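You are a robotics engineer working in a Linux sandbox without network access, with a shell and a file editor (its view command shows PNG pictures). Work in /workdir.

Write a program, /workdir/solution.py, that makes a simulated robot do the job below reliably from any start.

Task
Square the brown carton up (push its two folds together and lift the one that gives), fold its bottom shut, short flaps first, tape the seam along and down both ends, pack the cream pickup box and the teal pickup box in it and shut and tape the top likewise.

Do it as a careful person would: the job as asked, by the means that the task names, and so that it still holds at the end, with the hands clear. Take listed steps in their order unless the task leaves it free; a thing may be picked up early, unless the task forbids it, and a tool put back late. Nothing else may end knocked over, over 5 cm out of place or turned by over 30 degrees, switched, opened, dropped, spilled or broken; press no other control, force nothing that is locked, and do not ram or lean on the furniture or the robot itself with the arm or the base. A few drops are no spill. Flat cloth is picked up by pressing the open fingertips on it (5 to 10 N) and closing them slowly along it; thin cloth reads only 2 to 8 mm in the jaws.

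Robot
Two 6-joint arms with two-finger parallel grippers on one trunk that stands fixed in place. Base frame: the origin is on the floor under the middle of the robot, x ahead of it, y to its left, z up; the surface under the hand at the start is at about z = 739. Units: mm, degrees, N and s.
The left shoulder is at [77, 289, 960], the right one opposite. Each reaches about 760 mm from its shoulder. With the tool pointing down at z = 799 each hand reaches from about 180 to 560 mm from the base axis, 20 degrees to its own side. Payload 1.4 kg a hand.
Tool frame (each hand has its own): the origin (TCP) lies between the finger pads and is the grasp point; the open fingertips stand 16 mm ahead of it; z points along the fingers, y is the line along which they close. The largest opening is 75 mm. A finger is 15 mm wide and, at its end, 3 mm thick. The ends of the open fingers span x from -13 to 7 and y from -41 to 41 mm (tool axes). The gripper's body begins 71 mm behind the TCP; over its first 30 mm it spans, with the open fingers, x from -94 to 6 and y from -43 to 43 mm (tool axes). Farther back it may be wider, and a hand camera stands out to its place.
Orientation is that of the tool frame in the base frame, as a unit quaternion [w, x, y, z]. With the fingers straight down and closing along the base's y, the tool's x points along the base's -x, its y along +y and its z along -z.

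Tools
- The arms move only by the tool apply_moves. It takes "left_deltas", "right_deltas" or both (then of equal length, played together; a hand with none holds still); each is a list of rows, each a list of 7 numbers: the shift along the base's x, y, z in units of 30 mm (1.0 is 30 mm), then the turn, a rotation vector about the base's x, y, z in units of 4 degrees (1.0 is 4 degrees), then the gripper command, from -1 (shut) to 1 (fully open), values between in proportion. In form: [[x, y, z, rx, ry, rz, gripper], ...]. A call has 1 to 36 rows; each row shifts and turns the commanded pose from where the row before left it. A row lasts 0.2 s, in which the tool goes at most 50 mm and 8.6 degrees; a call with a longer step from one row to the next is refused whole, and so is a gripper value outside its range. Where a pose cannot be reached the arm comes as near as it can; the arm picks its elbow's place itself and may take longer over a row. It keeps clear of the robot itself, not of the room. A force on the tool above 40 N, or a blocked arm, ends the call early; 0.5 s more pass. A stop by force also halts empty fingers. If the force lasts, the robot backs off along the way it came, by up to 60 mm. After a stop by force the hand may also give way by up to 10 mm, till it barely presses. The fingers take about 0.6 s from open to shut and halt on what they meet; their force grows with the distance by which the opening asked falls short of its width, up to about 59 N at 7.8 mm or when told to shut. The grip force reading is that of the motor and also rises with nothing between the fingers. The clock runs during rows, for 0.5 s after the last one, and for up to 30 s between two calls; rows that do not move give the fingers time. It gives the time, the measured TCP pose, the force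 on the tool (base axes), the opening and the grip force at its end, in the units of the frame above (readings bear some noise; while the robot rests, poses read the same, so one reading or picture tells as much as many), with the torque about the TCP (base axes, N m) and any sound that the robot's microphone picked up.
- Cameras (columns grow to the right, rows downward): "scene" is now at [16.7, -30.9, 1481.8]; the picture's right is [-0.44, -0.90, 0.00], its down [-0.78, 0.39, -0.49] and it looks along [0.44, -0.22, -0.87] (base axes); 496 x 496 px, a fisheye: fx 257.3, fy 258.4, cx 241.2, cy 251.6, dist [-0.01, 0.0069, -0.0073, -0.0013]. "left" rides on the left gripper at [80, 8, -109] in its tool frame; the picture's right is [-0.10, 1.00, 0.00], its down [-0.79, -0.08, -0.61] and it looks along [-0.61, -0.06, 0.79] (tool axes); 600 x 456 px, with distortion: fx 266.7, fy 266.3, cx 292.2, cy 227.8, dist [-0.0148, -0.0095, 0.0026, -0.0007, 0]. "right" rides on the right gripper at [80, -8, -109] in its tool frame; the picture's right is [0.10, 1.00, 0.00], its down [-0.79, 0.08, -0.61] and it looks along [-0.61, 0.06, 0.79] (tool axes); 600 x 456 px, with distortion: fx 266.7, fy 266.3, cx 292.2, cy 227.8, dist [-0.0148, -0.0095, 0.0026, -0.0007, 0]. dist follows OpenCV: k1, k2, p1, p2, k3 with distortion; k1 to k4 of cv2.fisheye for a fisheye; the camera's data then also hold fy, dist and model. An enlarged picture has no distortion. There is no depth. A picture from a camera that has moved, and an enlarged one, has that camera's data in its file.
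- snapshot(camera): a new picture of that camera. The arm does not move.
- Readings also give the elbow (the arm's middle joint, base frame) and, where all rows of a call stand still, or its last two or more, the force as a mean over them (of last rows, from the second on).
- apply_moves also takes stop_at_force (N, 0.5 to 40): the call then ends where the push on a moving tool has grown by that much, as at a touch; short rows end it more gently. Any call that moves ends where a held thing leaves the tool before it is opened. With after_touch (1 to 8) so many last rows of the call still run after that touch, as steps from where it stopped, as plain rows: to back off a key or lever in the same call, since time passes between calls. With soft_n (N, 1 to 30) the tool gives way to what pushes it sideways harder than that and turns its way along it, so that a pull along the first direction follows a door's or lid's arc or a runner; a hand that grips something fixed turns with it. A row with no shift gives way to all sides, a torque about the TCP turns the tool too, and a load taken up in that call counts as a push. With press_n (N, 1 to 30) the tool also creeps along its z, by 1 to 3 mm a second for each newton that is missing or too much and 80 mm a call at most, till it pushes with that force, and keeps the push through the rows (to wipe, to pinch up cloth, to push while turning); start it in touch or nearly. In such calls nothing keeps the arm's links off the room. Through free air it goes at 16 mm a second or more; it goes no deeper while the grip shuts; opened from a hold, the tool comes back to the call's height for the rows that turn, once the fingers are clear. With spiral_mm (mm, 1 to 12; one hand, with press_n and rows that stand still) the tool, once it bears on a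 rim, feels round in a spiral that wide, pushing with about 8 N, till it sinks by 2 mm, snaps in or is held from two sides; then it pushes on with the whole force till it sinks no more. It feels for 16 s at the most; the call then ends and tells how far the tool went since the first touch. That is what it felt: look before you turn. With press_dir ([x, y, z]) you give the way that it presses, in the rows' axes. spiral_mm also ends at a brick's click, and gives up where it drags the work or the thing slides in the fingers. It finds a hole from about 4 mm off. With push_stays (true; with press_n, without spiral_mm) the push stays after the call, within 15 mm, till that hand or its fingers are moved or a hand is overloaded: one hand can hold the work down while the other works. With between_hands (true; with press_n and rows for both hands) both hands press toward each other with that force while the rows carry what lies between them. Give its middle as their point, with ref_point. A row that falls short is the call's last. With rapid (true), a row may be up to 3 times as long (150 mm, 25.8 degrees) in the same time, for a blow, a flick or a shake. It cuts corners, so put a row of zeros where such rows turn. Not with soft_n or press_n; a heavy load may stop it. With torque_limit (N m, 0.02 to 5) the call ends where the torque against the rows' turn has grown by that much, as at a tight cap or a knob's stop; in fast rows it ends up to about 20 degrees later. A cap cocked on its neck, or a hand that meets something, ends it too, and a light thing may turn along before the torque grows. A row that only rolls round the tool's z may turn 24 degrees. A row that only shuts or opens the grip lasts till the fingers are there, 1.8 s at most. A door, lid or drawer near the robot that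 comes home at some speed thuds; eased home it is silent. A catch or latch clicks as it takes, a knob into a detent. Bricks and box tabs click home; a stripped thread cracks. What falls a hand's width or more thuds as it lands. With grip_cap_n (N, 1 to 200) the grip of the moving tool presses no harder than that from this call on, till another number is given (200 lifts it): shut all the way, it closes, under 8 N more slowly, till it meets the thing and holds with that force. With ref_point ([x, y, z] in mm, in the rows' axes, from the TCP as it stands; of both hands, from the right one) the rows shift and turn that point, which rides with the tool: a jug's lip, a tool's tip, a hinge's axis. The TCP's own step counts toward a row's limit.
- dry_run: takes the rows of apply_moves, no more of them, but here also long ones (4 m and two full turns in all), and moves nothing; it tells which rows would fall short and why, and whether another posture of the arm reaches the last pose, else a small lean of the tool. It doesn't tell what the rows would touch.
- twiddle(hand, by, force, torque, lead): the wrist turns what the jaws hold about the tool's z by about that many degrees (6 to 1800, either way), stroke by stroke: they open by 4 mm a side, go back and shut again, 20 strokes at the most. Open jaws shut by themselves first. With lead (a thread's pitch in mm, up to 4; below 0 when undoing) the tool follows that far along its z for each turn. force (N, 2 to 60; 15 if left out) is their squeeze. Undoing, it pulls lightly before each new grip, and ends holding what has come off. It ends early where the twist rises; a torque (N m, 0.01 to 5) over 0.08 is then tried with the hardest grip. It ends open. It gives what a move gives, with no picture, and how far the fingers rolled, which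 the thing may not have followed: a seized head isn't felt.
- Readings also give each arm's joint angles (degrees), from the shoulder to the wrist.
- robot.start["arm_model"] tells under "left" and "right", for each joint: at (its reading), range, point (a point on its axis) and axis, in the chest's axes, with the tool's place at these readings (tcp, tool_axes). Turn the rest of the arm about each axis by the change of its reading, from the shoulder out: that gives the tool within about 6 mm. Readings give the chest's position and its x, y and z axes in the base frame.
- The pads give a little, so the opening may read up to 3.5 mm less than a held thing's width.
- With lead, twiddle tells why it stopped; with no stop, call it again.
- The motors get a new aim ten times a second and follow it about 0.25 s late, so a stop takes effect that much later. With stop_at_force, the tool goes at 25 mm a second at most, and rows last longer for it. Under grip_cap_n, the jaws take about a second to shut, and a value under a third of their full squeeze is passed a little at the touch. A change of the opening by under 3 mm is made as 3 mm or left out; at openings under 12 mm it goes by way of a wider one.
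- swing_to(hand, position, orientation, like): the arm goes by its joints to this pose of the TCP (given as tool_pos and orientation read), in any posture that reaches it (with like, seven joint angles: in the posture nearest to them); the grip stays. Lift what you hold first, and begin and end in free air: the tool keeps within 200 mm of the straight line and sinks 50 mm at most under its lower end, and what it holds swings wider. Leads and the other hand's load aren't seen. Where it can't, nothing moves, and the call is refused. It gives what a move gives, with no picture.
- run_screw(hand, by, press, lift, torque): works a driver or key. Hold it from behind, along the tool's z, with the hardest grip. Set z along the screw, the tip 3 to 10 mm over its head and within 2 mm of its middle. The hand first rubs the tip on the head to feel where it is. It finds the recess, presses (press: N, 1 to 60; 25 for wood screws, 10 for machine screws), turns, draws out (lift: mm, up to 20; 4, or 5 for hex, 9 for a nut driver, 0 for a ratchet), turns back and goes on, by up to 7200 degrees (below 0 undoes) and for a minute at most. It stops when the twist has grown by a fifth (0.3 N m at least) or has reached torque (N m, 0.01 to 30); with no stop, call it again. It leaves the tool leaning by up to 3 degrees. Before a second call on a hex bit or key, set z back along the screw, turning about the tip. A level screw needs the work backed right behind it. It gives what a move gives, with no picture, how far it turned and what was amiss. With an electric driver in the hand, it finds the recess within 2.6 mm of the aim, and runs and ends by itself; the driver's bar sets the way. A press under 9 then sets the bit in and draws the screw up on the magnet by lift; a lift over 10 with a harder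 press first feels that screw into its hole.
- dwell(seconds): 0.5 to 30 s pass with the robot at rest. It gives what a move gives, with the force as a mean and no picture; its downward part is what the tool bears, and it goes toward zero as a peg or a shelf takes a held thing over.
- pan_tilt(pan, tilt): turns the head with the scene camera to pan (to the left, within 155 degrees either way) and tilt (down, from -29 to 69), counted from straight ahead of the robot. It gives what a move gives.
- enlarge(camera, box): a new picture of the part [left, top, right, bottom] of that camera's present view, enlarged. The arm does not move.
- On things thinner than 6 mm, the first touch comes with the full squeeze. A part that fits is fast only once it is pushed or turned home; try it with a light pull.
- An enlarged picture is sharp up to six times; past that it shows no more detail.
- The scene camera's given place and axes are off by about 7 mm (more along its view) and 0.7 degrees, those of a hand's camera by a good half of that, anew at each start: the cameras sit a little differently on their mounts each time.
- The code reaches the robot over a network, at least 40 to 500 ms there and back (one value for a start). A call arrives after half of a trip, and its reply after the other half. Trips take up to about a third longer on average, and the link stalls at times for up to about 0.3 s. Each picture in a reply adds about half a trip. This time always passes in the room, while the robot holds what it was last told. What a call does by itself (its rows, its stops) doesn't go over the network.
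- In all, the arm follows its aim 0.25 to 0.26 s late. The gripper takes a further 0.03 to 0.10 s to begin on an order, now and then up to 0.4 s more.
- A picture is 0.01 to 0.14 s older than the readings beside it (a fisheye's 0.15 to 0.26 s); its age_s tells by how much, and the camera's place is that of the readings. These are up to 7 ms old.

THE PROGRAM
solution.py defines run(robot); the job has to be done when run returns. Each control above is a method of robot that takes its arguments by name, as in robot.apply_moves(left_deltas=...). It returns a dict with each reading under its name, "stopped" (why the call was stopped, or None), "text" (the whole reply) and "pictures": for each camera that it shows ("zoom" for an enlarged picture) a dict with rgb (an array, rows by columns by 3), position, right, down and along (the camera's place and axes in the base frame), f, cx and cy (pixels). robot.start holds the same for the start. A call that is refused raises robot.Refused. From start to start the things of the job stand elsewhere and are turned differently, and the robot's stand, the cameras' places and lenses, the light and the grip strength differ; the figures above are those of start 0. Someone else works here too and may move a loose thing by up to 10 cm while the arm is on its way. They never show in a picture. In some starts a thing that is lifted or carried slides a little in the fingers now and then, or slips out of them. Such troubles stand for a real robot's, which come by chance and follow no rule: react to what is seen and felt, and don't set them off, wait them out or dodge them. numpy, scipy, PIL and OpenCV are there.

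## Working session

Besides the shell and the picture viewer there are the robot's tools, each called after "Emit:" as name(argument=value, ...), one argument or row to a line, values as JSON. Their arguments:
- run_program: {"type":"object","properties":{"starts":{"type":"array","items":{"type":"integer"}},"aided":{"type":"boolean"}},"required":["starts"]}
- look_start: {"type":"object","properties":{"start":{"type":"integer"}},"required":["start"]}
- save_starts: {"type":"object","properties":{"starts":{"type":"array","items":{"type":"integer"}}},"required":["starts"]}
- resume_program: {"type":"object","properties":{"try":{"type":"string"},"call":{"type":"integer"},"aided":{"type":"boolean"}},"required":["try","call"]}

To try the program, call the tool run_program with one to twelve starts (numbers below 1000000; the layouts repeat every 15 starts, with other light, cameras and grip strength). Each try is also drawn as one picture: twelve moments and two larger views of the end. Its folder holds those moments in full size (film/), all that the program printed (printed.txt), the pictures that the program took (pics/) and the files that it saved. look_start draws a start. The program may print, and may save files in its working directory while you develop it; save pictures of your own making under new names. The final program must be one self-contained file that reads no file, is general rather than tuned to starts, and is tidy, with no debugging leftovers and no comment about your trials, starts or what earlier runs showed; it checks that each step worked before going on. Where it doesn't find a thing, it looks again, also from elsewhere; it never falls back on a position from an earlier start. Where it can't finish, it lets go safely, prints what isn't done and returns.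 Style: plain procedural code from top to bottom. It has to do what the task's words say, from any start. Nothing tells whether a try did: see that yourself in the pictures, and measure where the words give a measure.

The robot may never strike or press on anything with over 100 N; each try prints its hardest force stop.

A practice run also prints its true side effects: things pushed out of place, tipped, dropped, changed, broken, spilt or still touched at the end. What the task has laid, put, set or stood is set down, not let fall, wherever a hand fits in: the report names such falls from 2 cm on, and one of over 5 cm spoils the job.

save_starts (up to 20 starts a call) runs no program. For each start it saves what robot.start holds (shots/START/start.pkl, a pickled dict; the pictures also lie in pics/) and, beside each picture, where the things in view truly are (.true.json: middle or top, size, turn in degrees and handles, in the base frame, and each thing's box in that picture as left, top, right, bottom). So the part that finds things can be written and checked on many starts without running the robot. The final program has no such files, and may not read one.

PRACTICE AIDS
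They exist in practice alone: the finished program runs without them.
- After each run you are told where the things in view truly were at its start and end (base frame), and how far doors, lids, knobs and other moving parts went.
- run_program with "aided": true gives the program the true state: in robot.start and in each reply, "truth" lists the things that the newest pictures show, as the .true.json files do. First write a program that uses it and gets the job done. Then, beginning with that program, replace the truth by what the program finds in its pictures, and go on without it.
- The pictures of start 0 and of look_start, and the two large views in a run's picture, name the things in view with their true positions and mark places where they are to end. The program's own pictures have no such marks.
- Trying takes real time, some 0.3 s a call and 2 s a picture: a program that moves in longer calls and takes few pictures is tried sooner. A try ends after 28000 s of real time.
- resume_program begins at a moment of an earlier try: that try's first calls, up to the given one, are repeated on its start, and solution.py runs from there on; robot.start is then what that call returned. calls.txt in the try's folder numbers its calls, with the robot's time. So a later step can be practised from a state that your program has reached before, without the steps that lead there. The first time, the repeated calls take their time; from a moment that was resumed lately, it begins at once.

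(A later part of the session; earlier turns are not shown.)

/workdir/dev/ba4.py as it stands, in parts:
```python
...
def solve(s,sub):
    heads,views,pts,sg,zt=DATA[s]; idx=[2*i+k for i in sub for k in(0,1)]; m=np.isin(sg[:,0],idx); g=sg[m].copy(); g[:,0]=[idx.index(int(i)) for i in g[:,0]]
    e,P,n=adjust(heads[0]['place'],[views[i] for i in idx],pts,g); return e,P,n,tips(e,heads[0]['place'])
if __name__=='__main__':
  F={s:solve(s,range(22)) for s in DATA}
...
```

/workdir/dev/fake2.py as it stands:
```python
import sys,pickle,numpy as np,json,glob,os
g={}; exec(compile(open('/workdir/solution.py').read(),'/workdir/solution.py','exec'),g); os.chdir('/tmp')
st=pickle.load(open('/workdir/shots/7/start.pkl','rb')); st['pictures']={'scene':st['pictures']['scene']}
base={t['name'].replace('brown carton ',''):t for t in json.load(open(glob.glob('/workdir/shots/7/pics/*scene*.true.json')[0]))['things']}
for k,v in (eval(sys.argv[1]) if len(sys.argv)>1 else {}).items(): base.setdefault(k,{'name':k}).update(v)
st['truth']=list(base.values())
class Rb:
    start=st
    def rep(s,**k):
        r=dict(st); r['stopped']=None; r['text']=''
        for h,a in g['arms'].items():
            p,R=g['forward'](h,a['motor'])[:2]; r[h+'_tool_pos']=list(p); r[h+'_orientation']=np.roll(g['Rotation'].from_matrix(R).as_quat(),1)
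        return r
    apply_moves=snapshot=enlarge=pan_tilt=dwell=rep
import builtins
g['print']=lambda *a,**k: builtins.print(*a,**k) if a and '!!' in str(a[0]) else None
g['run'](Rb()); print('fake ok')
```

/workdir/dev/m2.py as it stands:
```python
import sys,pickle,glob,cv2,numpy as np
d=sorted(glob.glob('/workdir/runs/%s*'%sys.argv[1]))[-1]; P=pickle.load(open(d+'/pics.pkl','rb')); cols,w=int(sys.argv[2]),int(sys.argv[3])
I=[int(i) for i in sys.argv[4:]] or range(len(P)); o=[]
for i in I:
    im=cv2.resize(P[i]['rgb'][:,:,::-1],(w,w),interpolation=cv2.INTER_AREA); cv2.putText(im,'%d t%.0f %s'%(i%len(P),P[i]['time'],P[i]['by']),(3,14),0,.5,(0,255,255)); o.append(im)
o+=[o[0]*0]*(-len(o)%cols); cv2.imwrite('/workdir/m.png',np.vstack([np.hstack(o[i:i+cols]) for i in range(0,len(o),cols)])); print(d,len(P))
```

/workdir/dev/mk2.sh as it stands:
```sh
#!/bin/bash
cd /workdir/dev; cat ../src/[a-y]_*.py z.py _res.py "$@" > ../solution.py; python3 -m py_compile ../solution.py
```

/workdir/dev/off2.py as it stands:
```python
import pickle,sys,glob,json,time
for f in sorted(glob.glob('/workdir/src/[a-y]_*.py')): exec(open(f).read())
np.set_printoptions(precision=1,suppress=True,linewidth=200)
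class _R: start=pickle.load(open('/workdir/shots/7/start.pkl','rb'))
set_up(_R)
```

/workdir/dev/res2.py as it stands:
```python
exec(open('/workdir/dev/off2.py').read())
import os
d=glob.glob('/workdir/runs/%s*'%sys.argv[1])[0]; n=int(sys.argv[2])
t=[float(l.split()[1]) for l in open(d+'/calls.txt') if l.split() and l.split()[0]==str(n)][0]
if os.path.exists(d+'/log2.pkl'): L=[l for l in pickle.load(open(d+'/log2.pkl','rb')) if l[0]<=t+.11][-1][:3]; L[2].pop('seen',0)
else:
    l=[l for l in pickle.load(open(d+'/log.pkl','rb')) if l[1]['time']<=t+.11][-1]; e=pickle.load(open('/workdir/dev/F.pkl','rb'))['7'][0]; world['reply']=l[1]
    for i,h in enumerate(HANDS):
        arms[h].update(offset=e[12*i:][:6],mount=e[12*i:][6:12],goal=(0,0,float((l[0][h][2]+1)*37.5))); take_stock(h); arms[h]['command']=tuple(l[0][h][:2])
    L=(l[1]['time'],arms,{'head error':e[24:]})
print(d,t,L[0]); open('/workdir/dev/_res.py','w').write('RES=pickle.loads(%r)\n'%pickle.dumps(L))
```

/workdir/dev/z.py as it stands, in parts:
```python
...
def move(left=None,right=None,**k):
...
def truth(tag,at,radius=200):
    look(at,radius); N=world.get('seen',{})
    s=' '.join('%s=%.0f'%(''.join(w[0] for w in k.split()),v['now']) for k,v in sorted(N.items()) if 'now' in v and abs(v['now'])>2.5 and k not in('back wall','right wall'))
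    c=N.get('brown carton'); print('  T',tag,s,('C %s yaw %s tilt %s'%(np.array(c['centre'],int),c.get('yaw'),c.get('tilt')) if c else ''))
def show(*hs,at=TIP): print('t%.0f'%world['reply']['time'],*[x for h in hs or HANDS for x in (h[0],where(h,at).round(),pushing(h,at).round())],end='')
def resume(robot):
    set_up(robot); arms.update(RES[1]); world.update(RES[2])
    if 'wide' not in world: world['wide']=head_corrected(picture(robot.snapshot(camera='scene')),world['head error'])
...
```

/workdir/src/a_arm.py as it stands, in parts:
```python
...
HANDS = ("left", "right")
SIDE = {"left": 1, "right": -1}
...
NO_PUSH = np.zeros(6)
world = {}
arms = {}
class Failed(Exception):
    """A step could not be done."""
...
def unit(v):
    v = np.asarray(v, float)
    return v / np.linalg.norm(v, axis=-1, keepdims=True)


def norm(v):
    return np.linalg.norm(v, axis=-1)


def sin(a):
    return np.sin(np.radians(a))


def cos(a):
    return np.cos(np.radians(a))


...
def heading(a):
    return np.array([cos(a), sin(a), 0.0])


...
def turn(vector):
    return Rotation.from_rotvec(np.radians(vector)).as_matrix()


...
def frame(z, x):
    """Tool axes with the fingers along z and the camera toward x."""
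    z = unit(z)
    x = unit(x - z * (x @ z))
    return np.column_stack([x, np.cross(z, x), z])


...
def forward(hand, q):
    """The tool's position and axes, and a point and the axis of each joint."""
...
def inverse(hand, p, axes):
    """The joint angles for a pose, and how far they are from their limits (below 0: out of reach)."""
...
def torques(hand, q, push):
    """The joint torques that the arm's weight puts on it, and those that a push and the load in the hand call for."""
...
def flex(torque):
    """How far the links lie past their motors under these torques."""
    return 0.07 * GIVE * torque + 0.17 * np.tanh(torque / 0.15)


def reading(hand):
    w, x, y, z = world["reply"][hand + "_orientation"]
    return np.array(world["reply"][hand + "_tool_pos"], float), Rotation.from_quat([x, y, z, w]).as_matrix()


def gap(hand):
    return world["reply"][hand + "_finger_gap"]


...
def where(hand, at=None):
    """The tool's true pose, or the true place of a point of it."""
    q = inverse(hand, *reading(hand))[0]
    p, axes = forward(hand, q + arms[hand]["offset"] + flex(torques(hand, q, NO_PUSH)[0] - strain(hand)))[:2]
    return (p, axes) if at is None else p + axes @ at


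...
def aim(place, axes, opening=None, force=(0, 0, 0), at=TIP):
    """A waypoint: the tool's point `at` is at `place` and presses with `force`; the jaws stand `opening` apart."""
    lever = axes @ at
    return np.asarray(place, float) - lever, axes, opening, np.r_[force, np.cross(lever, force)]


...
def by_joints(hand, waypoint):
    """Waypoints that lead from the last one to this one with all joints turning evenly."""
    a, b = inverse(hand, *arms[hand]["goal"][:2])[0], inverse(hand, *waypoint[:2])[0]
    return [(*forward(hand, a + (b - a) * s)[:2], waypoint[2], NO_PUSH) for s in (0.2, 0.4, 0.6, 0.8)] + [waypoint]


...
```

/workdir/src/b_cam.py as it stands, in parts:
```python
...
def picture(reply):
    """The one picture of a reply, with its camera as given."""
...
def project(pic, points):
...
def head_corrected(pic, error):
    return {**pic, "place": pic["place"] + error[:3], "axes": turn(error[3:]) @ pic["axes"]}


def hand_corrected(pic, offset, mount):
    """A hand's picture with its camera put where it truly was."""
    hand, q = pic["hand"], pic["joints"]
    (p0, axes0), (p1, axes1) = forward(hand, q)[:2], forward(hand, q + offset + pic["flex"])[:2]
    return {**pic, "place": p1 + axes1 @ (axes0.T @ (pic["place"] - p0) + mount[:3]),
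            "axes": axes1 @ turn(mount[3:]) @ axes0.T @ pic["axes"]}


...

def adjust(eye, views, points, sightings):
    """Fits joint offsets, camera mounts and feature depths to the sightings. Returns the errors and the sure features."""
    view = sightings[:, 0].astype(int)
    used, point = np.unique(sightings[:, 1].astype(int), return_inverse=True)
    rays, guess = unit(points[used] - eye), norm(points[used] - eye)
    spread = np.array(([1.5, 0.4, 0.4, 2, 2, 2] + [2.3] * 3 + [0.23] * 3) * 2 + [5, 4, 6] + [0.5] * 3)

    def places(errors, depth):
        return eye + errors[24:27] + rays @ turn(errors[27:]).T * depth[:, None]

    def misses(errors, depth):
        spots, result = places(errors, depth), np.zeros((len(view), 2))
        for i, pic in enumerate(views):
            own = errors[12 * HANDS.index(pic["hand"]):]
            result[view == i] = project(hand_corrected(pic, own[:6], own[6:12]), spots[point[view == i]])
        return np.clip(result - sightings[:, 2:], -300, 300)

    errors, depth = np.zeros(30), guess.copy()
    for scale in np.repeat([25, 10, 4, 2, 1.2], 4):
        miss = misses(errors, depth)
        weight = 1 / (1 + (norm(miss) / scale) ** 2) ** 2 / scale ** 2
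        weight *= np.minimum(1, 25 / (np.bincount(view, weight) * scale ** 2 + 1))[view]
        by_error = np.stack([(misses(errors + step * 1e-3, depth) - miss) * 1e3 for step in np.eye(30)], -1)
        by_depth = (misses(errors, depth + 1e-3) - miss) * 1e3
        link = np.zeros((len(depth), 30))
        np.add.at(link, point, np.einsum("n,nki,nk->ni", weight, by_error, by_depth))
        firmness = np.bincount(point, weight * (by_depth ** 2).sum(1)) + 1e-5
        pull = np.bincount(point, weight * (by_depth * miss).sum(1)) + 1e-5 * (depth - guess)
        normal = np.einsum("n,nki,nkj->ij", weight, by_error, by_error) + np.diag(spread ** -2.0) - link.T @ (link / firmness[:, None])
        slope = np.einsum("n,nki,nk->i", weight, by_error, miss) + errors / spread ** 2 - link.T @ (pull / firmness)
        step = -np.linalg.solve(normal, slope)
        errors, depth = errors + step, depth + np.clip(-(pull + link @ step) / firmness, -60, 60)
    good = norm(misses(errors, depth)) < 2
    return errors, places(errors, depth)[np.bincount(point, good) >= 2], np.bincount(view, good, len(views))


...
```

```bash
cd /workdir/dev && python3 -c "
exec(open('off2.py').read())
F=pickle.load(open('F.pkl','rb'))
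for s in F: print(s,F[s][0][:12],F[s][0][12:24],F[s][0][24:]); print(np.histogram(F[s][1][:,2],np.arange(720,770,3))[0])
for s in (7,13,2):
  for f in sorted(glob.glob('/workdir/shots/%d/pics/*.true.json'%s)):
    for t in json.load(open(f))['things']:
        if 'gun' in t['name']: print(s,f[-22:],t)
"; cat ba3.py; ls /workdir/shots /workdir/runs/036_start7 /workdir/runs/039_start7; cat /workdir/runs/039_start7/printed.txt | head -20
```

```text
13 [-0.2  0.2 -0.4  0.5  0.9  1.3  2.7  3.3 -2.   0.  -0.2 -0.1] [ 0.5  0.3 -0.5  0.5 -0.9 -0.9  3.   4.9 -2.   0.1 -0.  -0.1] [10.3 -2.1  0.2 -0.7  0.5  0. ]
[  0   4   6   8   3   8  10   4   1   0   1   1   3  15  78 120]
7 [ 2.3  0.4  0.5  2.7 -2.1  1.2  0.3  0.5 -0.7  0.1  0.3  0. ] [ 1.3  0.   0.1  0.3 -0.3  3.2 -0.5 -0.3  1.8  0.1 -0.1  0. ] [ 0.9  2.7 -2.5 -0.3  1.   1.5]
[ 0  0  0  6  4 10  4  5  5  0  1  2  1  3  1 78]
2 [-2.2 -0.1 -0.4  0.9  3.6  1.7  1.7  2.3 -0.6 -0.2 -0.4 -0. ] [-0.9  0.3 -0.4  2.4  0.7 -1.6  0.4 -0.2 -2.3 -0.3  0.  -0. ] [  0.3  -3.2 -12.7   0.4   0.3  -0.2]
[ 0  0  0  1  4  6  9  4  5 11  1  1  1  1  1  6]
7 ics/000_left.true.json {'name': 'red tape gun', 'centre': [413.0, 458.0, 767.0], 'size': [307.0, 125.0, 58.0], 'yaw': -29.0, 'tilt': 0, 'foot_top_z': [738.0, 796.0], 'handles': [[323.0, 488.0, 767.0]], 'box': [425, 48, 621, 260]}
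7 cs/000_right.true.json {'name': 'red tape gun', 'centre': [413.0, 458.0, 767.0], 'size': [307.0, 125.0, 58.0], 'yaw': -29.0, 'tilt': 0, 'foot_top_z': [738.0, 796.0], 'handles': [[323.0, 488.0, 767.0]], 'box': [555, 207, 621, 272]}
7 cs/000_scene.true.json {'name': 'red tape gun', 'centre': [413.0, 458.0, 767.0], 'size': [307.0, 125.0, 58.0], 'yaw': -29.0, 'tilt': 0, 'foot_top_z': [738.0, 796.0], 'handles': [[323.0, 488.0, 767.0]], 'box': [29, 302, 96, 408]}
13 ics/000_left.true.json {'name': 'red tape gun', 'centre': [407.0, 404.0, 762.0], 'size': [307.0, 125.0, 58.0], 'yaw': -18.0, 'tilt': 0, 'foot_top_z': [733.0, 791.0], 'handles': [[313.0, 416.0, 762.0]], 'box': [167, 54, 256, 261]}
13 cs/000_right.true.json {'name': 'red tape gun', 'centre': [407.0, 404.0, 762.0], 'size': [307.0, 125.0, 58.0], 'yaw': -18.0, 'tilt': 0, 'foot_top_z': [733.0, 791.0], 'handles': [[313.0, 416.0, 762.0]], 'box': [568, 238, 622, 298]}
13 cs/000_scene.true.json {'name': 'red tape gun', 'centre': [407.0, 404.0, 762.0], 'size': [307.0, 125.0, 58.0], 'yaw': -18.0, 'tilt': 0, 'foot_top_z': [733.0, 791.0], 'handles': [[313.0, 416.0, 762.0]], 'box': [97, 211, 153, 295]}
2 ics/000_left.true.json {'name': 'red tape gun', 'centre': [449.0, 524.0, 771.0], 'size': [307.0, 125.0, 58.0], 'yaw': 9.0, 'tilt': 0, 'foot_top_z': [742.0, 800.0], 'handles': [[359.0, 493.0, 771.0]], 'box': [289, 145, 365, 305]}
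2 cs/000_right.true.json {'name': 'red tape gun', 'centre': [449.0, 524.0, 771.0], 'size': [307.0, 125.0, 58.0], 'yaw': 9.0, 'tilt': 0, 'foot_top_z': [742.0, 800.0], 'handles': [[359.0, 493.0, 771.0]]}
2 cs/000_scene.true.json {'name': 'red tape gun', 'centre': [449.0, 524.0, 771.0], 'size': [307.0, 125.0, 58.0], 'yaw': 9.0, 'tilt': 0, 'foot_top_z': [742.0, 800.0], 'handles': [[359.0, 493.0, 771.0]], 'box': [88, 158, 131, 239]}
exec(open('/workdir/dev/off2.py').read()); np.set_printoptions(precision=2)
DATA={}
for s in ('13','7','2'):
    st,D=pickle.load(open('/workdir/runs/036_start%s/cal.pkl'%s,'rb')); LG=pickle.load(open('/workdir/runs/036_start%s/log.pkl'%s,'rb'))[-23:]
    heads=[picture(r) for r in D[1:3]]; views=[]
    for i in range(22):
        for k,h in enumerate(HANDS):
            world['reply']=LG[i][1]; q0=inverse(h,*reading(h))[0]; world['reply']=LG[i+1][1]; q=inverse(h,*reading(h))[0]
            views.append({**picture(D[4+3*i+k]),'hand':h,'joints':q,'flex':flex(torques(h,q,NO_PUSH)[0])-[.16*np.sign(q[0]-q0[0]),0,0,0,0,0]})
    DATA[s]=(heads,views,*match(heads,views),[t['foot_top_z'][0] for t in D[0]['truth'] if 'cream' in t['name']])
pickle.dump(DATA,open('/tmp/DATA.pkl','wb'))
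/workdir/runs/036_start7:
cal.pkl
calls.txt
film
film.png
log.pkl
pics
printed.txt
solution.py

/workdir/runs/039_start7:
calls.txt
film
film.png
log2.pkl
pics
pics.pkl
printed.txt
solution.py

/workdir/shots:
0
1
10
11
12
13
14
2
3
4
5
6
7
8
9
[324. 489. 767.] -29.0
[324. 489. 767.] -29.0
[324. 489. 767.] -29.0
gap 0.0
t211 l [ 301.  -65. 1001.] [ 1. -1. -5.]  T above bbf=85 fbf=86 ftf=3 lbf=93 lw=87 rbf=92 C [379  91 854] yaw -156.0 tilt 90
t213 l [309. -71. 905.] [ 2. -1. -6.]  T before bbf=85 fbf=86 ftf=3 lbf=93 lw=87 rbf=92 C [379  91 854] yaw -156.0 tilt 90
t214 l [360. -43. 912.] [ 2. -1. -5.]  T (-116, -50, 0, 3) bbf=85 fbf=86 ftf=3 lbf=93 lw=87 rbf=92 C [379  91 854] yaw -156.0 tilt 90
t216 l [362. -42. 943.] [ 2. -1. -6.]  T (-116, -25, 0, 3) bbf=85 fbf=86 ftf=3 lbf=93 lw=87 rbf=92 C [379  91 854] yaw -156.0 tilt 90
t217 l [362. -40. 967.] [ 2. -1. -5.]  T (-116, 0, 0, 3) bbf=85 fbf=86 ftf=3 lbf=93 lw=87 rbf=92 C [379  91 854] yaw -156.0 tilt 90
t218 l [347. -31. 960.] [ 2. -2. -7.]  T (-110, 14, 0, 2, 2) bbf=85 fbf=86 ftf=3 lbf=93 lw=87 rbf=92 C [379  91 854] yaw -156.0 tilt 90
t220 l [323. -25. 931.] [ 1. -1. -6.]  T (-95, 18, 0, 0, 4) bbf=85 fbf=86 ftf=3 lbf=93 lw=87 rbf=92 C [379  91 854] yaw -156.0 tilt 90
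t221 l [314.   1. 888.] [ 0.  1. -5.]  T (-80, 12, 0, 0, 8) bbf=85 fbf=86 ftf=3 lbf=93 lw=87 rbf=92 C [379  91 854] yaw -156.0 tilt 90
```

```bash
cd /workdir/dev && cat > /tmp/a.py <<'E'
exec(open('/workdir/dev/off2.py').read())
F=pickle.load(open('F.pkl','rb'))
import itertools
for s in ('13','7','2'):
    st,D=pickle.load(open('/workdir/runs/036_start%s/cal.pkl'%s,'rb'))
    print(s,st['chest position'],st['chest axes'])
    for r in D[1:3]:
        p=picture(r)
        for t in r['truth']:
            if 'box' in t and 'size' in t and 'centre' in t and ('pickup' in t['name'] or 'gun' in t['name'] or t['name']=='brown carton'):
                C=np.array(t['centre'])+(np.array(list(itertools.product((-.5,.5),repeat=3)))*t['size'])@turn(Z*t['yaw']).T
                o=[]
                for q in (p,head_corrected(p,F[s][0][24:])):
                    u=project(q,C); o.append(np.r_[u.min(0),u.max(0)]-t['box'])
                print('  ',t['name'],t['box'],*o, p['focal'][0].round())
E
python3 /tmp/a.py
```

```text
13 [-0.0, -0.2, 960.0] [[1.0, 0.0, 0.0], [0.0, 1.0, 0.0], [0.0, 0.0, 1.0]]
7 [0.0, 0.0, 960.0] [[1.0, 0.0, 0.0], [0.0, 1.0, 0.0], [0.0, 0.0, 1.0]]
2 [0.1, -0.1, 960.0] [[1.0, -0.0002, 0.0], [0.0002, 1.0, 0.0], [0.0, 0.0, 1.0]]
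```

```bash
cd /workdir/dev && cat > /tmp/a.py <<'E'
exec(open('/workdir/dev/off2.py').read())
st,D=pickle.load(open('/workdir/runs/036_start7/cal.pkl','rb'))
for t in D[1]['truth']: print(t)
print(D[1]['pictures']['zoom'].keys(), D[1]['pictures']['zoom']['rgb'].shape)
E
python3 /tmp/a.py; ls ../runs/036_start7/pics | head -8; ls ../shots/7/pics
```

```text
{'name': 'brown carton', 'centre': [338.0, 150.0, 740.0], 'size': [200.0, 91.0, 4.0], 'yaw': -77.0, 'tilt': 0, 'foot_top_z': [738.0, 741.0]}
{'name': 'cream pickup box', 'centre': [253.0, -195.0, 755.0], 'size': [96.0, 52.0, 34.0], 'yaw': -36.0, 'tilt': 0, 'foot_top_z': [738.0, 772.0]}
{'name': 'brown carton inside', 'top': [299.0, 141.0, 811.0], 'size': [188.0, 128.0], 'yaw': -77.0}
{'name': 'teal pickup box', 'centre': [374.0, -220.0, 755.0], 'size': [96.0, 52.0, 34.0], 'yaw': -57.0, 'tilt': 0, 'foot_top_z': [738.0, 772.0]}
{'name': 'red tape gun', 'centre': [413.0, 458.0, 767.0], 'size': [307.0, 125.0, 58.0], 'yaw': -29.0, 'tilt': 0, 'foot_top_z': [738.0, 796.0], 'handles': [[323.0, 488.0, 767.0]]}
{'name': 'green jack plug', 'centre': [481.0, -459.0, 780.0], 'size': [11.0, 11.0, 52.0], 'yaw': -93.0, 'tilt': 90, 'foot_top_z': [774.0, 785.0]}
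{'name': 'yellow jack plug', 'centre': [478.0, -519.0, 780.0], 'size': [11.0, 11.0, 52.0], 'yaw': -93.0, 'tilt': 90, 'foot_top_z': [774.0, 785.0]}
{'name': 'red jack plug', 'centre': [475.0, -579.0, 780.0], 'size': [11.0, 11.0, 52.0], 'yaw': -93.0, 'tilt': 90, 'foot_top_z': [774.0, 785.0]}
{'name': 'brown carton left top flap', 'centre': [406.0, 197.0, 746.0], 'handles': [[433.0, 203.0, 746.0]], 'moves': 'turns', 'axis': [-0.23, 0.97, -0.03], 'pivot': [371.0, 189.0, 746.0], 'now': 0.0, 'shut_open': [90.0, 0.0]}
{'name': 'brown carton left wall', 'centre': [331.0, 179.0, 746.0], 'moves': 'turns', 'axis': [-0.97, -0.23, 0.0], 'pivot': [347.0, 111.0, 747.0], 'now': 2.0, 'shut_open': [90.0, 0.0]}
{'name': 'brown carton front top flap', 'centre': [417.0, 168.0, 740.0], 'handles': [[443.0, 175.0, 740.0]], 'moves': 'turns', 'axis': [0.23, -0.97, 0.0], 'pivot': [382.0, 160.0, 740.0], 'now': 0.0, 'shut_open': [90.0, 0.0]}
{'name': 'brown carton left bottom flap', 'centre': [255.0, 162.0, 746.0], 'handles': [[234.0, 134.0, 747.0]], 'moves': 'turns', 'axis': [0.23, -0.97, 0.03], 'pivot': [290.0, 170.0, 746.0], 'now': 0.0, 'shut_open': [90.0, 0.0]}
dict_keys(['position', 'right', 'down', 'along', 'f', 'cx', 'cy', 'age_s', 'rgb']) (496, 496, 3)
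000_left.json
000_left.png
000_right.json
000_right.png
000_scene.json
000_scene.png
005_scene.json
005_scene.png
000_left.json
000_left.png
000_left.true.json
000_right.json
000_right.png
000_right.true.json
000_scene.json
000_scene.png
000_scene.true.json
```

```bash
cd /workdir/dev && cat > /tmp/a.py <<'E'
exec(open('/workdir/dev/off2.py').read())
F=pickle.load(open('F.pkl','rb'))
import itertools
ims=[]
for s in ('7',):
    st,D=pickle.load(open('/workdir/runs/036_start%s/cal.pkl'%s,'rb'))
    for r in D[1:3]:
        p=picture(r); im=cv2.resize(p['rgb'][:,:,::-1],None,fx=2,fy=2,interpolation=cv2.INTER_CUBIC)
        for t in r['truth']:
            if 'pickup' in t['name']:
                C=np.array(t['centre'])+(np.array([(-.5,-.5,.5),(.5,-.5,.5),(.5,.5,.5),(-.5,.5,.5)])*t['size'])@turn(Z*t['yaw']).T
            elif 'gun' in t['name']:
                C=np.array(t['handles'][0])+np.array([(127+53*cos(a),27+53*sin(a),25) for a in range(0,360,15)])@turn(Z*t['yaw']).T
            elif t['name']=='brown carton inside':
                e=heading(t['yaw']); a=heading(t['yaw']+90); c=np.array(t['top'])+e*70+a*40; c[2]=746
                C=np.array([c+e*i*170+a*j*117 for i,j in((-1,-1),(1,-1),(1,1),(-1,1))])
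            else: continue
            for q,col in ((p,(0,255,0)),(head_corrected(p,F[s][0][24:]),(255,0,255))):
                cv2.polylines(im,[((project(q,C)+.5)*2-.5).round().astype(np.int32)],True,col,1)
        ims.append(im[200:900])
cv2.imwrite('/workdir/m.png',np.hstack(ims))
E
python3 /tmp/a.py
```

```text
(no output)
```

View /workdir/m.png

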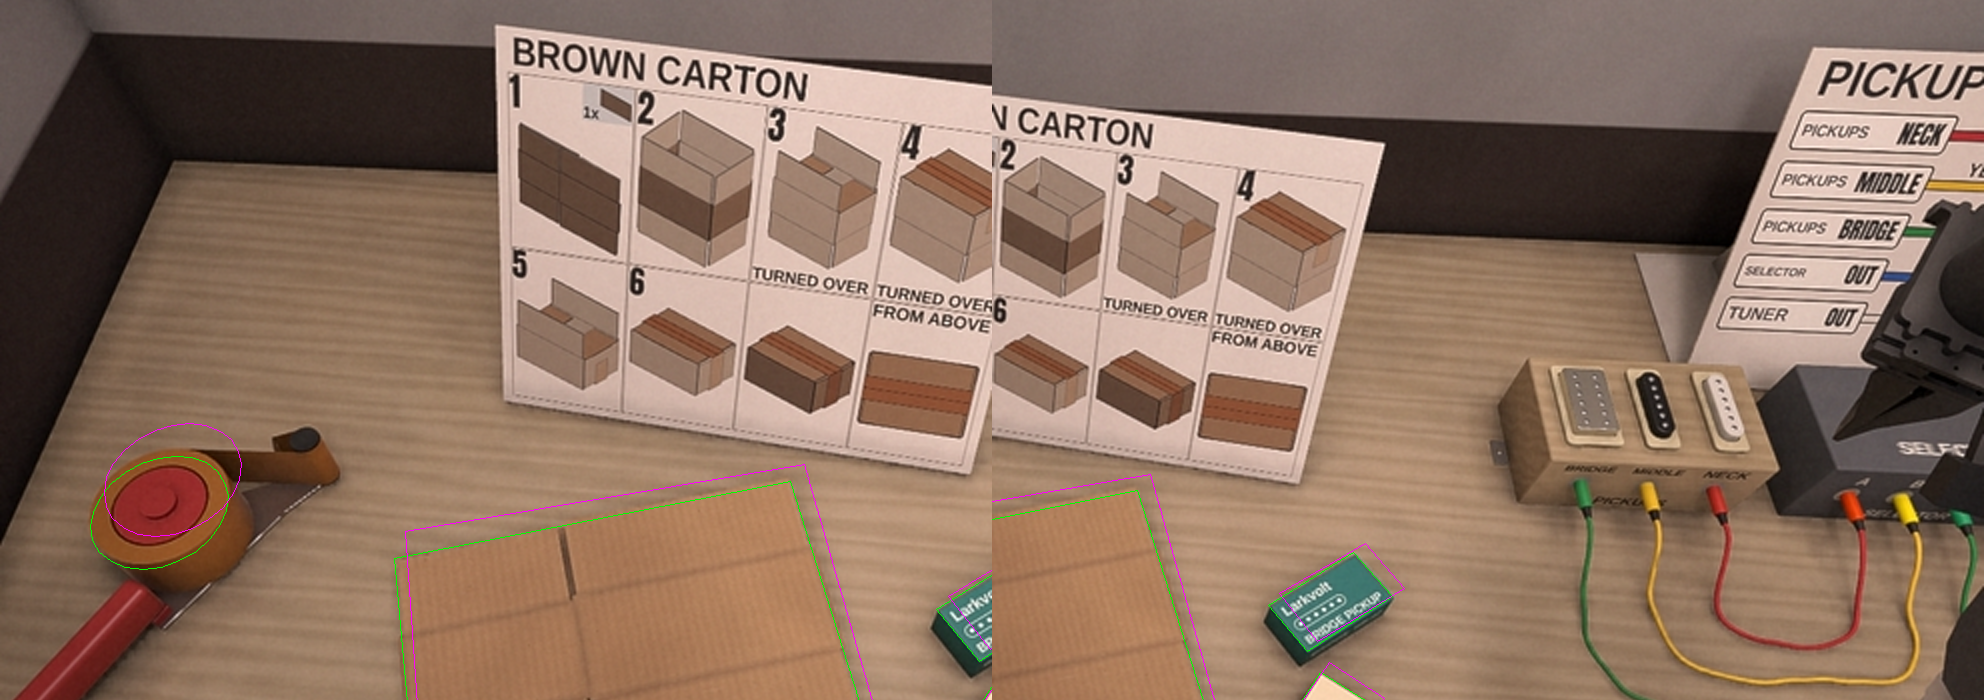

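```bash
cd /workdir/dev && (ls /tmp/DATA.pkl || python3 ba3.py) && cat > ba5.py <<'E'
exec(open('/workdir/dev/off2.py').read()); np.set_printoptions(precision=2)
import inspect
DATA=pickle.load(open('/tmp/DATA.pkl','rb'))
src=open('/workdir/src/b_cam.py').read(); src=src[src.index('def adjust'):src.index('SURVEY')]
def variant(headspread,extra=None,iters=4):
    s=src.replace('[5, 4, 6] + [0.5] * 3',repr(headspread)+('+%r'%extra if extra else '')).replace('1.2], 4)','1.2], %d)'%iters)
    s=s.replace('return errors, places','m=norm(misses(errors, depth)); print("  inl",(m<2).sum(),(m<1).sum(),(m<.5).sum(),"of",len(m),"med",np.median(m[m<3]).round(3)); return errors, places')
    s=s.replace('errors[27:]','errors[27:30]')
    if extra:
        n=30+len(extra); s=s.replace('zeros(30)','zeros(%d)'%n).replace('eye(30)','eye(%d)'%n).replace(', 30))',', %d))'%n)
        s=s.replace('hand_corrected(pic, own[:6], own[6:12])','based(hand_corrected(pic, own[:6], own[6:12]),errors[30+6*HANDS.index(pic["hand"]):])')
    g=dict(globals()); exec(s,g); return g['adjust']
def based(pic,e):
    b=np.array([60,300*SIDE[pic['hand']],960]); R=turn(e[3:6]); return {**pic,'place':b+e[:3]+R@(pic['place']-b),'axes':R@pic['axes']}
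if __name__=='__main__':
  for s in ('7','13','2'):
    heads,views,pts,sg,zt=DATA[s]; print(s,zt)
    for name,f in (('std',variant([5,4,6,.5,.5,.5])),('tight',variant([1,1,1,.03,.03,.03])),('base',variant([1,1,1,.03,.03,.03],[5,5,5,1,1,1]*2))):
        e,P,n=f(heads[0]['place'],views,pts,sg); print(' ',name,e[:6],e[12:18],e[24:30],e[30:36],e[36:])
E
python3 ba5.py
```

```text
/tmp/DATA.pkl
7 [738.0]
  inl 3739 2719 1269 of 4562 med 0.692
  std [ 2.28  0.42  0.52  2.7  -2.06  1.15] [ 1.29  0.05  0.09  0.31 -0.3   3.24] [ 0.88  2.66 -2.48 -0.28  1.02  1.5 ] [] []
  inl 2985 2007 975 of 4562 med 0.86
  tight [ 1.45  0.4  -0.5   1.9  -2.08  1.42] [-0.06 -1.31  0.54  0.19 -0.24  3.23] [-3.15  2.19 -1.49 -0.04  0.05  0.08] [] []
  inl 3769 2852 1381 of 4562 med 0.673
  base [ 0.43  0.13  0.1   3.35 -2.13  1.  ] [-0.14 -0.12  0.19  0.14 -0.29  3.21] [-0.62  0.04 -0.09  0.    0.01  0.  ] [15.34  0.29 -1.09  0.21 -1.23  0.19] [ 0.17 -1.21  3.25  0.26 -0.68 -0.06]
13 [733.0]
  inl 3991 3134 1592 of 4986 med 0.619
  std [-0.21  0.19 -0.37  0.46  0.91  1.27] [ 0.46  0.27 -0.47  0.48 -0.86 -0.9 ] [10.26 -2.06  0.19 -0.66  0.49  0.  ] [] []
  inl 3924 2724 1286 of 4986 med 0.744
  tight [-0.28 -0.2  -0.29  0.46  1.22  1.33] [ 0.41 -0.23 -0.2   0.36 -0.75 -0.86] [ 3.94 -7.71 -0.39 -0.16 -0.01  0.02] [] []
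  inl 4000 3166 1641 of 4986 med 0.6
  base [-0.09  0.22 -0.33  0.58  0.97  1.31] [ 0.33  0.56 -0.5   0.48 -0.87 -0.92] [ 0.5  -0.53  0.01 -0.01 -0.   -0.  ] [-6.35  5.7   2.82  0.6  -0.76 -0.04] [-6.08  7.49 -3.11  0.8  -0.77  0.15]
2 [742.0]
  inl 2872 2151 1120 of 4220 med 0.677
  std [-2.16 -0.12 -0.43  0.9   3.61  1.75] [-0.87  0.29 -0.41  2.4   0.72 -1.63] [  0.28  -3.22 -12.73   0.37   0.28  -0.16] [] []
  inl 2788 1956 913 of 4220 med 0.786
  tight [-1.88 -0.91 -0.34  1.11  3.73  1.78] [-0.68 -0.22 -0.73  2.63  0.53 -1.66] [-3.    1.9  -5.71  0.07  0.06 -0.04] [] []
  inl 2897 2285 1247 of 4220 med 0.62
  base [-1.38  0.51 -0.08  0.51  3.7   1.84] [-0.5   0.44 -0.53  2.6   0.66 -1.63] [-0.14 -0.02 -0.99  0.    0.    0.  ] [ 1.54  0.06 12.05 -0.77 -0.7  -0.61] [ 2.06  0.44 12.63 -0.19 -0.54 -0.22]
```

```bash
cd /workdir/dev && cat > ba6.py <<'E'
exec(open('/workdir/dev/off2.py').read()); np.set_printoptions(precision=2)
DATA=pickle.load(open('/tmp/DATA.pkl','rb'))
def ba(s,spec,cam,sub=None,sched=(25,10,4,2,1.2),init=None,it=4):
    heads,views,points,sg,zt=DATA[s]; eye=heads[0]['place']
    if sub is not None: sg=sg[np.isin(sg[:,0],sub)]
    view=sg[:,0].astype(int); used,point=np.unique(sg[:,1].astype(int),return_inverse=True)
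    rays,guess=unit(points[used]-eye),norm(points[used]-eye)
    spread=np.concatenate([np.array(v,float) for v in spec.values()]); N=len(spread); cut=np.cumsum([len(v) for v in spec.values()])[:-1]
    D=lambda e: dict(zip(spec,np.split(e,cut)))
    ax=unit([cos(62),0,-sin(62)])
    def places(d,depth):
        r=rays
        if 'hf' in d: r=unit(r+d['hf'][0]*.01*(r-np.outer(r@ax,ax)))
        return eye+d['head'][:3]+r@turn(d['head'][3:]).T*depth[:,None]
    sel=[np.nonzero(view==i)[0] for i in range(len(views))]
    def misses(e,depth):
        d=D(e); sp=places(d,depth); res=np.zeros((len(view),2))
        for i,p in enumerate(views):
            if len(sel[i]): res[sel[i]]=project(cam(p,d,i),sp[point[sel[i]]])
        return np.clip(res-sg[:,2:],-300,300)
    e,depth=np.zeros(N),guess.copy()
    for scale in np.repeat(sched,it):
        miss=misses(e,depth); w=1/(1+(norm(miss)/scale)**2)**2/scale**2; w*=np.minimum(1,25/(np.bincount(view,w)*scale**2+1))[view]
        J=np.stack([(misses(e+st*1e-3,depth)-miss)*1e3 for st in np.eye(N)],-1); Jd=(misses(e,depth+1e-3)-miss)*1e3
        link=np.zeros((len(depth),N)); np.add.at(link,point,np.einsum('n,nki,nk->ni',w,J,Jd))
        fi=np.bincount(point,w*(Jd**2).sum(1))+1e-5; pull=np.bincount(point,w*(Jd*miss).sum(1))+1e-5*(depth-guess)
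        Jw=(J*np.sqrt(w)[:,None,None]).reshape(-1,N)
        H=Jw.T@Jw+np.diag(spread**-2.)-link.T@(link/fi[:,None]); g=np.einsum('n,nki,nk->i',w,J,miss)+e/spread**2-link.T@(pull/fi)
        st=-np.linalg.solve(H,g); e,depth=e+st,depth+np.clip(-(pull+link@st)/fi,-60,60)
    m=norm(misses(e,depth)); print(' inl',(m<2).sum(),(m<1).sum(),(m<.5).sum(),'med',np.median(m[m<3]).round(3),'prior',((e/spread)**2).sum().round(1),'/',N)
    return D(e),places(D(e),depth),np.bincount(point,m<2),D(np.sqrt(np.diag(np.linalg.inv(H)))),(view,point,m)
def cam(p,d,i):
    h=p['hand'][0]; q=p['joints']; off=d['o'+h].copy()
    if 'g'+h in d: off=off+d['g'+h]*np.radians(q-np.array([-17*SIDE[p['hand']],17,105,50,0,0]))
    if 'flex' in d: off=off+d['flex']*p['flex']
    if 'v%d'%i in d: off=off+d['v%d'%i]
    c=hand_corrected(p,off,d['m'+h])
    if 'i'+h in d: k=d['i'+h]; c={**c,'focal':c['focal']*(1+.01*k[0]),'middle':c['middle']+k[1:3],'dist':np.array(c['dist'])+[k[3]*.01,0,0,0,0]}
    if 'l'+h in d:
        pts=forward(p['hand'],q)[2]; c={**c,'place':c['place']+d['l'+h]@unit(np.diff(pts[:5],axis=0))}
    return c
O=[1.5,.4,.4,2,2,2]; M=[2.3]*3+[.23]*3; B={'ol':O,'or':O,'ml':M,'mr':M,'head':[5,4,6,.4,.4,.4]}
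if __name__=='__main__':
  for s in sys.argv[1:]:
    for name,x in (('intr',{'il':[1,3,3,1],'ir':[1,3,3,1],'hf':[1]}),('gain',{'gl':[1]*6,'gr':[1]*6}),('links',{'ll':[3]*4,'lr':[3]*4}),('loose',{'ol':[2]*6,'or':[2]*6})):
        print(s,name,end=''); d=ba(s,{**B,**x},cam)[0]; print('   ',*[y for k,v in d.items() for y in (k,v)])
E
python3 ba6.py 7
```

```text
7 intr inl 3756 2776 1349 med 0.682 prior 33.6 / 39
    ol [ 2.23  0.38  0.45  2.72 -2.09  1.18] or [ 1.26 -0.12  0.11  0.38 -0.31  3.26] ml [ 0.65  0.03 -1.03  0.13  0.24  0.02] mr [ 0.28 -0.78  1.41  0.08 -0.1   0.06] head [-2.24  3.07  0.52 -0.32  0.88  1.43] il [ 0.26 -0.74  0.12 -0.03] ir [ 0.37 -0.65 -0.38  0.2 ] hf [-0.58]
7 gain inl 3773 2936 1496 med 0.628 prior 31.5 / 42
    ol [ 1.85  0.8   0.22  2.5  -2.03  1.06] or [ 0.94 -0.17  0.55  0.14 -0.27  3.22] ml [ 0.62  0.73 -0.19  0.13  0.21 -0.  ] mr [-0.65 -0.3   1.82  0.06 -0.04  0.04] head [-0.46  0.81 -4.74 -0.2   0.88  1.2 ] gl [-0.18 -0.65  0.09  0.3  -0.05  0.08] gr [ 0.23  0.28  0.22  0.26 -0.08  0.03]
7 links inl 3776 2938 1518 med 0.624 prior 43.8 / 38
    ol [ 2.19 -0.13  0.78  2.86 -2.1   1.04] or [ 1.3  -0.18  0.58  0.16 -0.31  3.23] ml [ 0.03  0.45 -1.25  0.1   0.32  0.  ] mr [-0.51 -0.36  1.48  0.04 -0.09  0.04] head [ 0.56  1.97 -4.93 -0.28  1.02  1.52] ll [ 2.09 -4.06  0.01  1.31] lr [ 1.36  0.55 -0.17  2.02]
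7 loose inl 3739 2707 1273 med 0.69 prior 31.2 / 30
    ol [ 2.28  0.41  0.59  2.61 -2.07  1.16] or [ 1.29  0.05  0.11  0.29 -0.3   3.24] ml [ 0.31  0.52 -0.74  0.09  0.26  0.01] mr [-0.47 -0.34  1.79  0.06 -0.08  0.04] head [ 0.38  2.67 -2.9  -0.29  0.98  1.5 ]
```

```bash
cd /workdir/dev && cat > /tmp/a.py <<'E'
exec(open('/workdir/dev/off2.py').read())
F=pickle.load(open('F.pkl','rb'))
import itertools
for s in ('7','13','2'):
    st=pickle.load(open('/workdir/shots/%s/start.pkl'%s,'rb')); world['reply']=st; e=F[s][0]; print(s,st['head pan, tilt'])
    for i,c in enumerate(('left','right','scene')):
        p=picture({'pictures':{c:st['pictures'][c]}})
        if c=='scene': pc=head_corrected(p,e[24:])
        else:
            q=inverse(c,*reading(c))[0]; p.update(hand=c,joints=q,flex=flex(torques(c,q,NO_PUSH)[0])); pc=hand_corrected(p,e[12*i:][:6],e[12*i:][6:12])
        for t in json.load(open('/workdir/shots/%s/pics/000_%s.true.json'%(s,c)))['things']:
            if 'box' in t and 'size' in t and 'centre' in t and ('pickup' in t['name'] or t['name']=='brown carton'):
                C=np.array(t['centre'])+(np.array(list(itertools.product((-.5,.5),repeat=3)))*t['size'])@turn(Z*t['yaw']).T
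                o=[]
                for q in (p,pc):
                    u=project(q,C); o.append(np.r_[u.min(0),u.max(0)]-t['box'])
                print('  ',c,t['name'][:5],t['box'],*[x.round() for x in o])
E
python3 /tmp/a.py
```

```text
7 [-27.1, 53.7]
   left cream [-14, 49, 61, 151] [  2. -13.  -3. -14.] [ 5. 12. -0.  6.]
   left teal  [20, 154, 100, 226] [  4. -13.   2. -12.] [-4.  7. -4.  6.]
   right cream [203, -14, 295, 107] [-5. -2. -1. -2.] [-6. 11. -5.  8.]
   right teal  [192, 117, 276, 191] [-8. -3. -7. -3.] [-7.  7. -6.  6.]
   scene cream [242, 305, 264, 340] [ 1. -0.  0.  0.] [ 0. -4.  1. -3.]
   scene teal  [228, 275, 257, 306] [-0. -4. -0. -0.] [ 1. -8.  1. -4.]
13 [-0.7, 63.1]
   left brown [4, 200, 129, 249] [-37.  -5.  -7.   9.] [-29.   6.  -4.  20.]
   right cream [261, -27, 393, 85] [ -5. -30.  -3.  -2.] [ -2. -16.  -3.   5.]
   right teal  [215, 132, 298, 221] [-3. -1. -1.  2.] [-5.  4. -2.  6.]
   scene cream [276, 275, 314, 311] [ 3. -4.  3. -4.] [-0. -3. -0. -2.]
   scene teal  [292, 227, 321, 261] [ 2. -4.  3. -3.] [-1. -3.  0. -2.]
2 [4.3, 68.8]
   left brown [101, 222, 190, 239] [-35. -14.   3.  10.] [-30.   5.   7.  35.]
   left cream [-39, 276, -30, 292] [-68. -57. -10. -21.] [-61. -20.  -2.  14.]
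   left teal  [-28, 259, 42, 310] [-10. -24.  -7. -24.] [-2.  7.  1.  7.]
   right cream [419, 158, 509, 239] [18. -2. 26.  2.] [ 2. 10.  2. 10.]
   right teal  [484, 204, 567, 270] [21.  1. 30.  4.] [2. 9. 2. 8.]
   scene cream [320, 202, 342, 238] [-2.  1. -3. -1.] [-1. -3. -2. -4.]
   scene teal  [281, 185, 300, 218] [-2.  1. -2.  0.] [-1. -3. -2. -3.]
```

```bash
cd /workdir/dev
cat > g0.py <<'E'
def flat_back(P,n,F,t=46,d=40):
    R=frame(n*sin(t)-Z*cos(t),Z); return aim(P,R,0,-Z*F,np.array([-13,0,16])+d*unit([-72,0,-81]))
GA=frame(np.array([sin(15),0,-cos(15)]),X); GRIP=np.array([48,0,-8.]); ROL=GA.T@([233,-33,0]-GRIP); COM=GA.T@([100,15,-3]-GRIP)
def gun(P,s,lean,F=(0,0,0)):
    v=np.cross(Z,s); return aim(P,turn(v*lean)@np.column_stack([-Z,-s,v])@GA,0,np.array(F,float),ROL)
def takegun(H,yaw):
    G=turn(Z*yaw); p=H+G@GRIP; R=G@GA; O=np.zeros(3)
    move(left=by_joints('left',aim(p+Z*110,R,52,at=O))+[aim(p+Z*60,R,52,at=O)]); move(left=aim(p,R,52,at=O),speed=70); truth('grasp',p,150); move(left=[aim(p,R,0,at=O)]*5)
    if gap('left')<15: raise Failed('gap')
    arms['left']['load']=(5.1,COM); move(left=aim(p+Z*170,R,0,at=O),speed=80); print('gap',gap('left'))
E
cat > f2.py <<'E'
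def main(robot):
    resume(robot); c=np.array([403,32,903.]); s=heading(26); v=heading(116)
    takegun(np.array([323,488,767.])+turn(Z*-29)@[-22,-6,0],-28)
    def g(x,z,lean,fx=0,fz=0): return gun(c+s*x+Z*z,s,lean,s*fx-Z*fz)
    def pr(w):
        show('left',at=ROL); truth(w,c-s*40,170); t=TR['red tape gun']; print('     H',t['handles'][0],where('left',GA.T@-GRIP).round(),t['centre'],where('left',GA.T@([93,17,0]-GRIP)).round(),[k for k in world['seen'] if 'tape' in k])
    move(left=by_joints('left',gun(c-s*60+v*170+Z*60,s,20))+[g(-140,50,10)],speed=120); pr('above')
    move(left=g(-135,-50,0),speed=80); pr('before')
    for w in ((-116,-50,0,3),(-116,-25,0,3),(-116,0,0,3),(-110,14,0,2,2),(-95,18,0,0,4),(-80,12,0,0,8)):
        move(left=g(*w),speed=40); pr(w)
E
python3 res2.py 037 136 && ./mk2.sh g0.py f2.py && python3 fake2.py
```

```text
/workdir/runs/037_start7 186.8 186.7
fake ok
```

Emit:
resume_program(
  try="037_start7",
  call=136,
  aided=true,
)

```text
start 7: the program ran to its end; ended at 217 s after 22 calls; force stops 0; side effects: tape gun is still touched; carton back bottom is still touched; picture: runs/040_start7/film.png
truly, at the start (base frame, mm): cream pickup box middle [253.0, -195.0, 755.0], turned -36.0 degrees; brown carton inside top [299.0, 141.0, 811.0], turned -77.0 degrees; teal pickup box middle [374.0, -220.0, 755.0], turned -57.0 degrees; brown carton left wall middle [331.0, 179.0, 746.0], turned to 2.0 degrees (shut 90.0, open 0.0); brown carton left bottom flap middle [255.0, 162.0, 746.0], turned to 0.0 degrees (shut 90.0, open 0.0); brown carton front bottom flap middle [258.0, 132.0, 740.0], turned to 0.0 degrees (shut 90.0, open 0.0); brown carton left top flap middle [406.0, 197.0, 746.0], turned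 to 0.0 degrees (shut 90.0, open 0.0); brown carton front top flap middle [417.0, 168.0, 740.0], turned to 0.0 degrees (shut 90.0, open 0.0); brown carton back wall middle [369.0, 14.0, 748.0], turned to 178.0 degrees (shut 90.0, open 0.0); brown carton back bottom flap middle [290.0, -5.0, 748.0], turned to 0.0 degrees (shut 90.0, open 0.0); brown carton back top flap middle [449.0, 32.0, 748.0], turned to 0.0 degrees (shut 90.0, open 0.0); carton leaflet middle [648.0, -24.0, 871.0], turned -101.0 degrees; red tape gun middle [413.0, 458.0, 767.0], turned -29.0 degrees; green jack plug middle [481.0, -459.0, 780.0], turned -93.0 degrees
truly, at the end (base frame, mm): brown carton middle [380.0, 90.0, 854.0], turned -156.0 degrees; cream pickup box middle [253.0, -195.0, 755.0], turned -36.0 degrees; brown carton inside top [409.0, 24.0, 894.0], turned -156.0 degrees; teal pickup box middle [336.0, -289.0, 755.0], turned -56.0 degrees; brown carton front bottom flap middle [395.0, 57.0, 901.0], turned to 88.5 degrees (shut 90.0, open 0.0); brown carton left bottom flap middle [467.0, 51.0, 894.0], turned to 92.9 degrees (shut 90.0, open 0.0); brown carton back bottom flap middle [419.0, -11.0, 901.0], turned to 88.3 degrees (shut 90.0, open 0.0); red tape gun middle [287.0, -38.0, 1057.0], turned -32.0 degrees; brown carton right bottom flap middle [347.0, -5.0, 895.0], turned to 92.0 degrees (shut 90.0, open 0.0); brown carton left wall middle [500.0, 64.0, 854.0], turned to 87.4 degrees (shut 90.0, open 0.0); brown carton back wall middle [433.0, -44.0, 854.0], turned to 92.6 degrees (shut 90.0, open 0.0); brown carton right wall middle [314.0, -19.0, 854.0], turned to 87.4 degrees (shut 90.0, open 0.0); brown carton front top flap middle [380.0, 89.0, 773.0], turned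 to 1.0 degrees (shut 90.0, open 0.0); brown carton right top flap middle [314.0, -19.0, 777.0], turned to -0.0 degrees (shut 90.0, open 0.0); carton leaflet middle [648.0, -24.0, 871.0], turned -101.0 degrees
truly, parts that move: brown carton left wall turns from 90 (shut) to 0 (open) degrees: 2 at the start, 2 to 87.4 on the way, 87.4 at the end; brown carton left bottom flap turns from 90 (shut) to 0 (open) degrees: 0 at the start, 0 to 92.9 on the way, 92.9 at the end; brown carton front bottom flap turns from 90 (shut) to 0 (open) degrees: 0 at the start, 0 to 88.5 on the way, 88.5 at the end; brown carton left top flap turns from 90 (shut) to 0 (open) degrees: 0 at the start, 0 to 0.8 on the way, 0.8 at the end; brown carton front top flap turns from 90 (shut) to 0 (open) degrees: 0 at the start, 0 to 2.7 on the way, 1 at the end; brown carton back wall turns from 90 (shut) to 0 (open) degrees: 178 at the start, 92.6 to 178 on the way, 92.6 at the end; brown carton back bottom flap turns from 90 (shut) to 0 (open) degrees: 0 at the start, 0 to 88.3 on the way, 88.3 at the end; brown carton back top flap turns from 90 (shut) to 0 (open) degrees: 0 at the start, 0 to 1.4 on the way, 1.4 at the end
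  T grasp bbf=85 fbf=86 ftf=3 lbf=93 lw=87 rbf=92 C [379  91 854] yaw -156.0 tilt 90
gap 21.8
t207 l [281. -34. 957.] [-1.  1.  0.]  T above bbf=85 fbf=86 ftf=3 lbf=93 lw=87 rbf=92 C [379  91 854] yaw -156.0 tilt 90
     H [289.0, -38.0, 1199.0] [ 284.  -28. 1192.] [263.0, -55.0, 1109.0] [ 256.  -44. 1103.] ['red tape gun']
t209 l [288. -31. 859.] [ 0. -0. -1.]  T before bbf=85 fbf=86 ftf=3 lbf=93 lw=87 rbf=92 C [379  91 854] yaw -156.0 tilt 90
     H [262.0, -52.0, 1098.0] [ 257.  -42. 1092.] [249.0, -63.0, 1004.0] [242. -51. 999.] ['red tape gun']
t210 l [295. -26. 857.] [2. 2. 1.]  T (-116, -50, 0, 3) bbf=85 fbf=86 lbf=93 lw=87 rbf=92 C [379  91 854] yaw -156.0 tilt 90
     H [269.0, -48.0, 1097.0] [ 264.  -37. 1090.] [257.0, -58.0, 1003.0] [249. -45. 997.] ['red tape gun']
t212 l [295. -24. 880.] [2. 2. 1.]  T (-116, -25, 0, 3) bbf=85 fbf=86 lbf=93 lw=87 rbf=92 C [379  91 854] yaw -156.0 tilt 90
     H [269.0, -47.0, 1119.0] [ 265.  -36. 1113.] [256.0, -56.0, 1025.0] [ 249.  -43. 1020.] ['red tape gun']
t213 l [329. -15. 919.] [ 0.  1. -1.]  T (-116, 0, 0, 3) bbf=85 fbf=86 lbf=93 lw=87 rbf=92 C [379  91 854] yaw -156.0 tilt 90
     H [283.0, -40.0, 1155.0] [ 279.  -30. 1149.] [280.0, -50.0, 1061.0] [ 272.  -38. 1055.] ['red tape gun']
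t214 l [321.   3. 915.] [ 1. -1. -2.]  T (-110, 14, 0, 2, 2) bbf=85 fbf=86 lbf=93 lw=87 rbf=92 C [379  91 854] yaw -156.0 tilt 90
     H [285.0, -34.0, 1152.0] [ 281.  -24. 1146.] [277.0, -40.0, 1057.0] [ 270.  -27. 1052.] ['red tape gun']
t216 l [317.  -4. 914.] [-1. -0. -3.]  T (-95, 18, 0, 0, 4) bbf=85 fbf=86 lbf=93 lw=87 rbf=92 C [379  91 854] yaw -156.0 tilt 90
     H [291.0, -36.0, 1153.0] [ 287.  -25. 1147.] [278.0, -42.0, 1059.0] [ 272.  -30. 1053.] ['red tape gun']
  !! heard: rip
t217 l [322.  -5. 911.] [ 0.  0. -7.]  T (-80, 12, 0, 0, 8) bbf=88 fbf=88 lbf=93 lw=87 rbf=92 C [380  90 854] yaw -156.0 tilt 90
     H [302.0, -31.0, 1150.0] [ 296.  -20. 1145.] [287.0, -38.0, 1057.0] [ 279.  -27. 1052.] ['red tape gun']
```

```bash
cd /workdir/dev && python3 m2.py 040 4 400 1 2 3 4 5 6 7 8; grep -n -i "rip\|heard" ../runs/040_start7/calls.txt | head; tail -5 ../runs/040_start7/calls.txt | cut -c1-200
```

```text
/workdir/runs/040_start7 9
154 214.6 s enlarge
155 215.6 s apply_moves
156 215.6 s enlarge
157 216.8 s apply_moves
158 216.9 s enlarge
```

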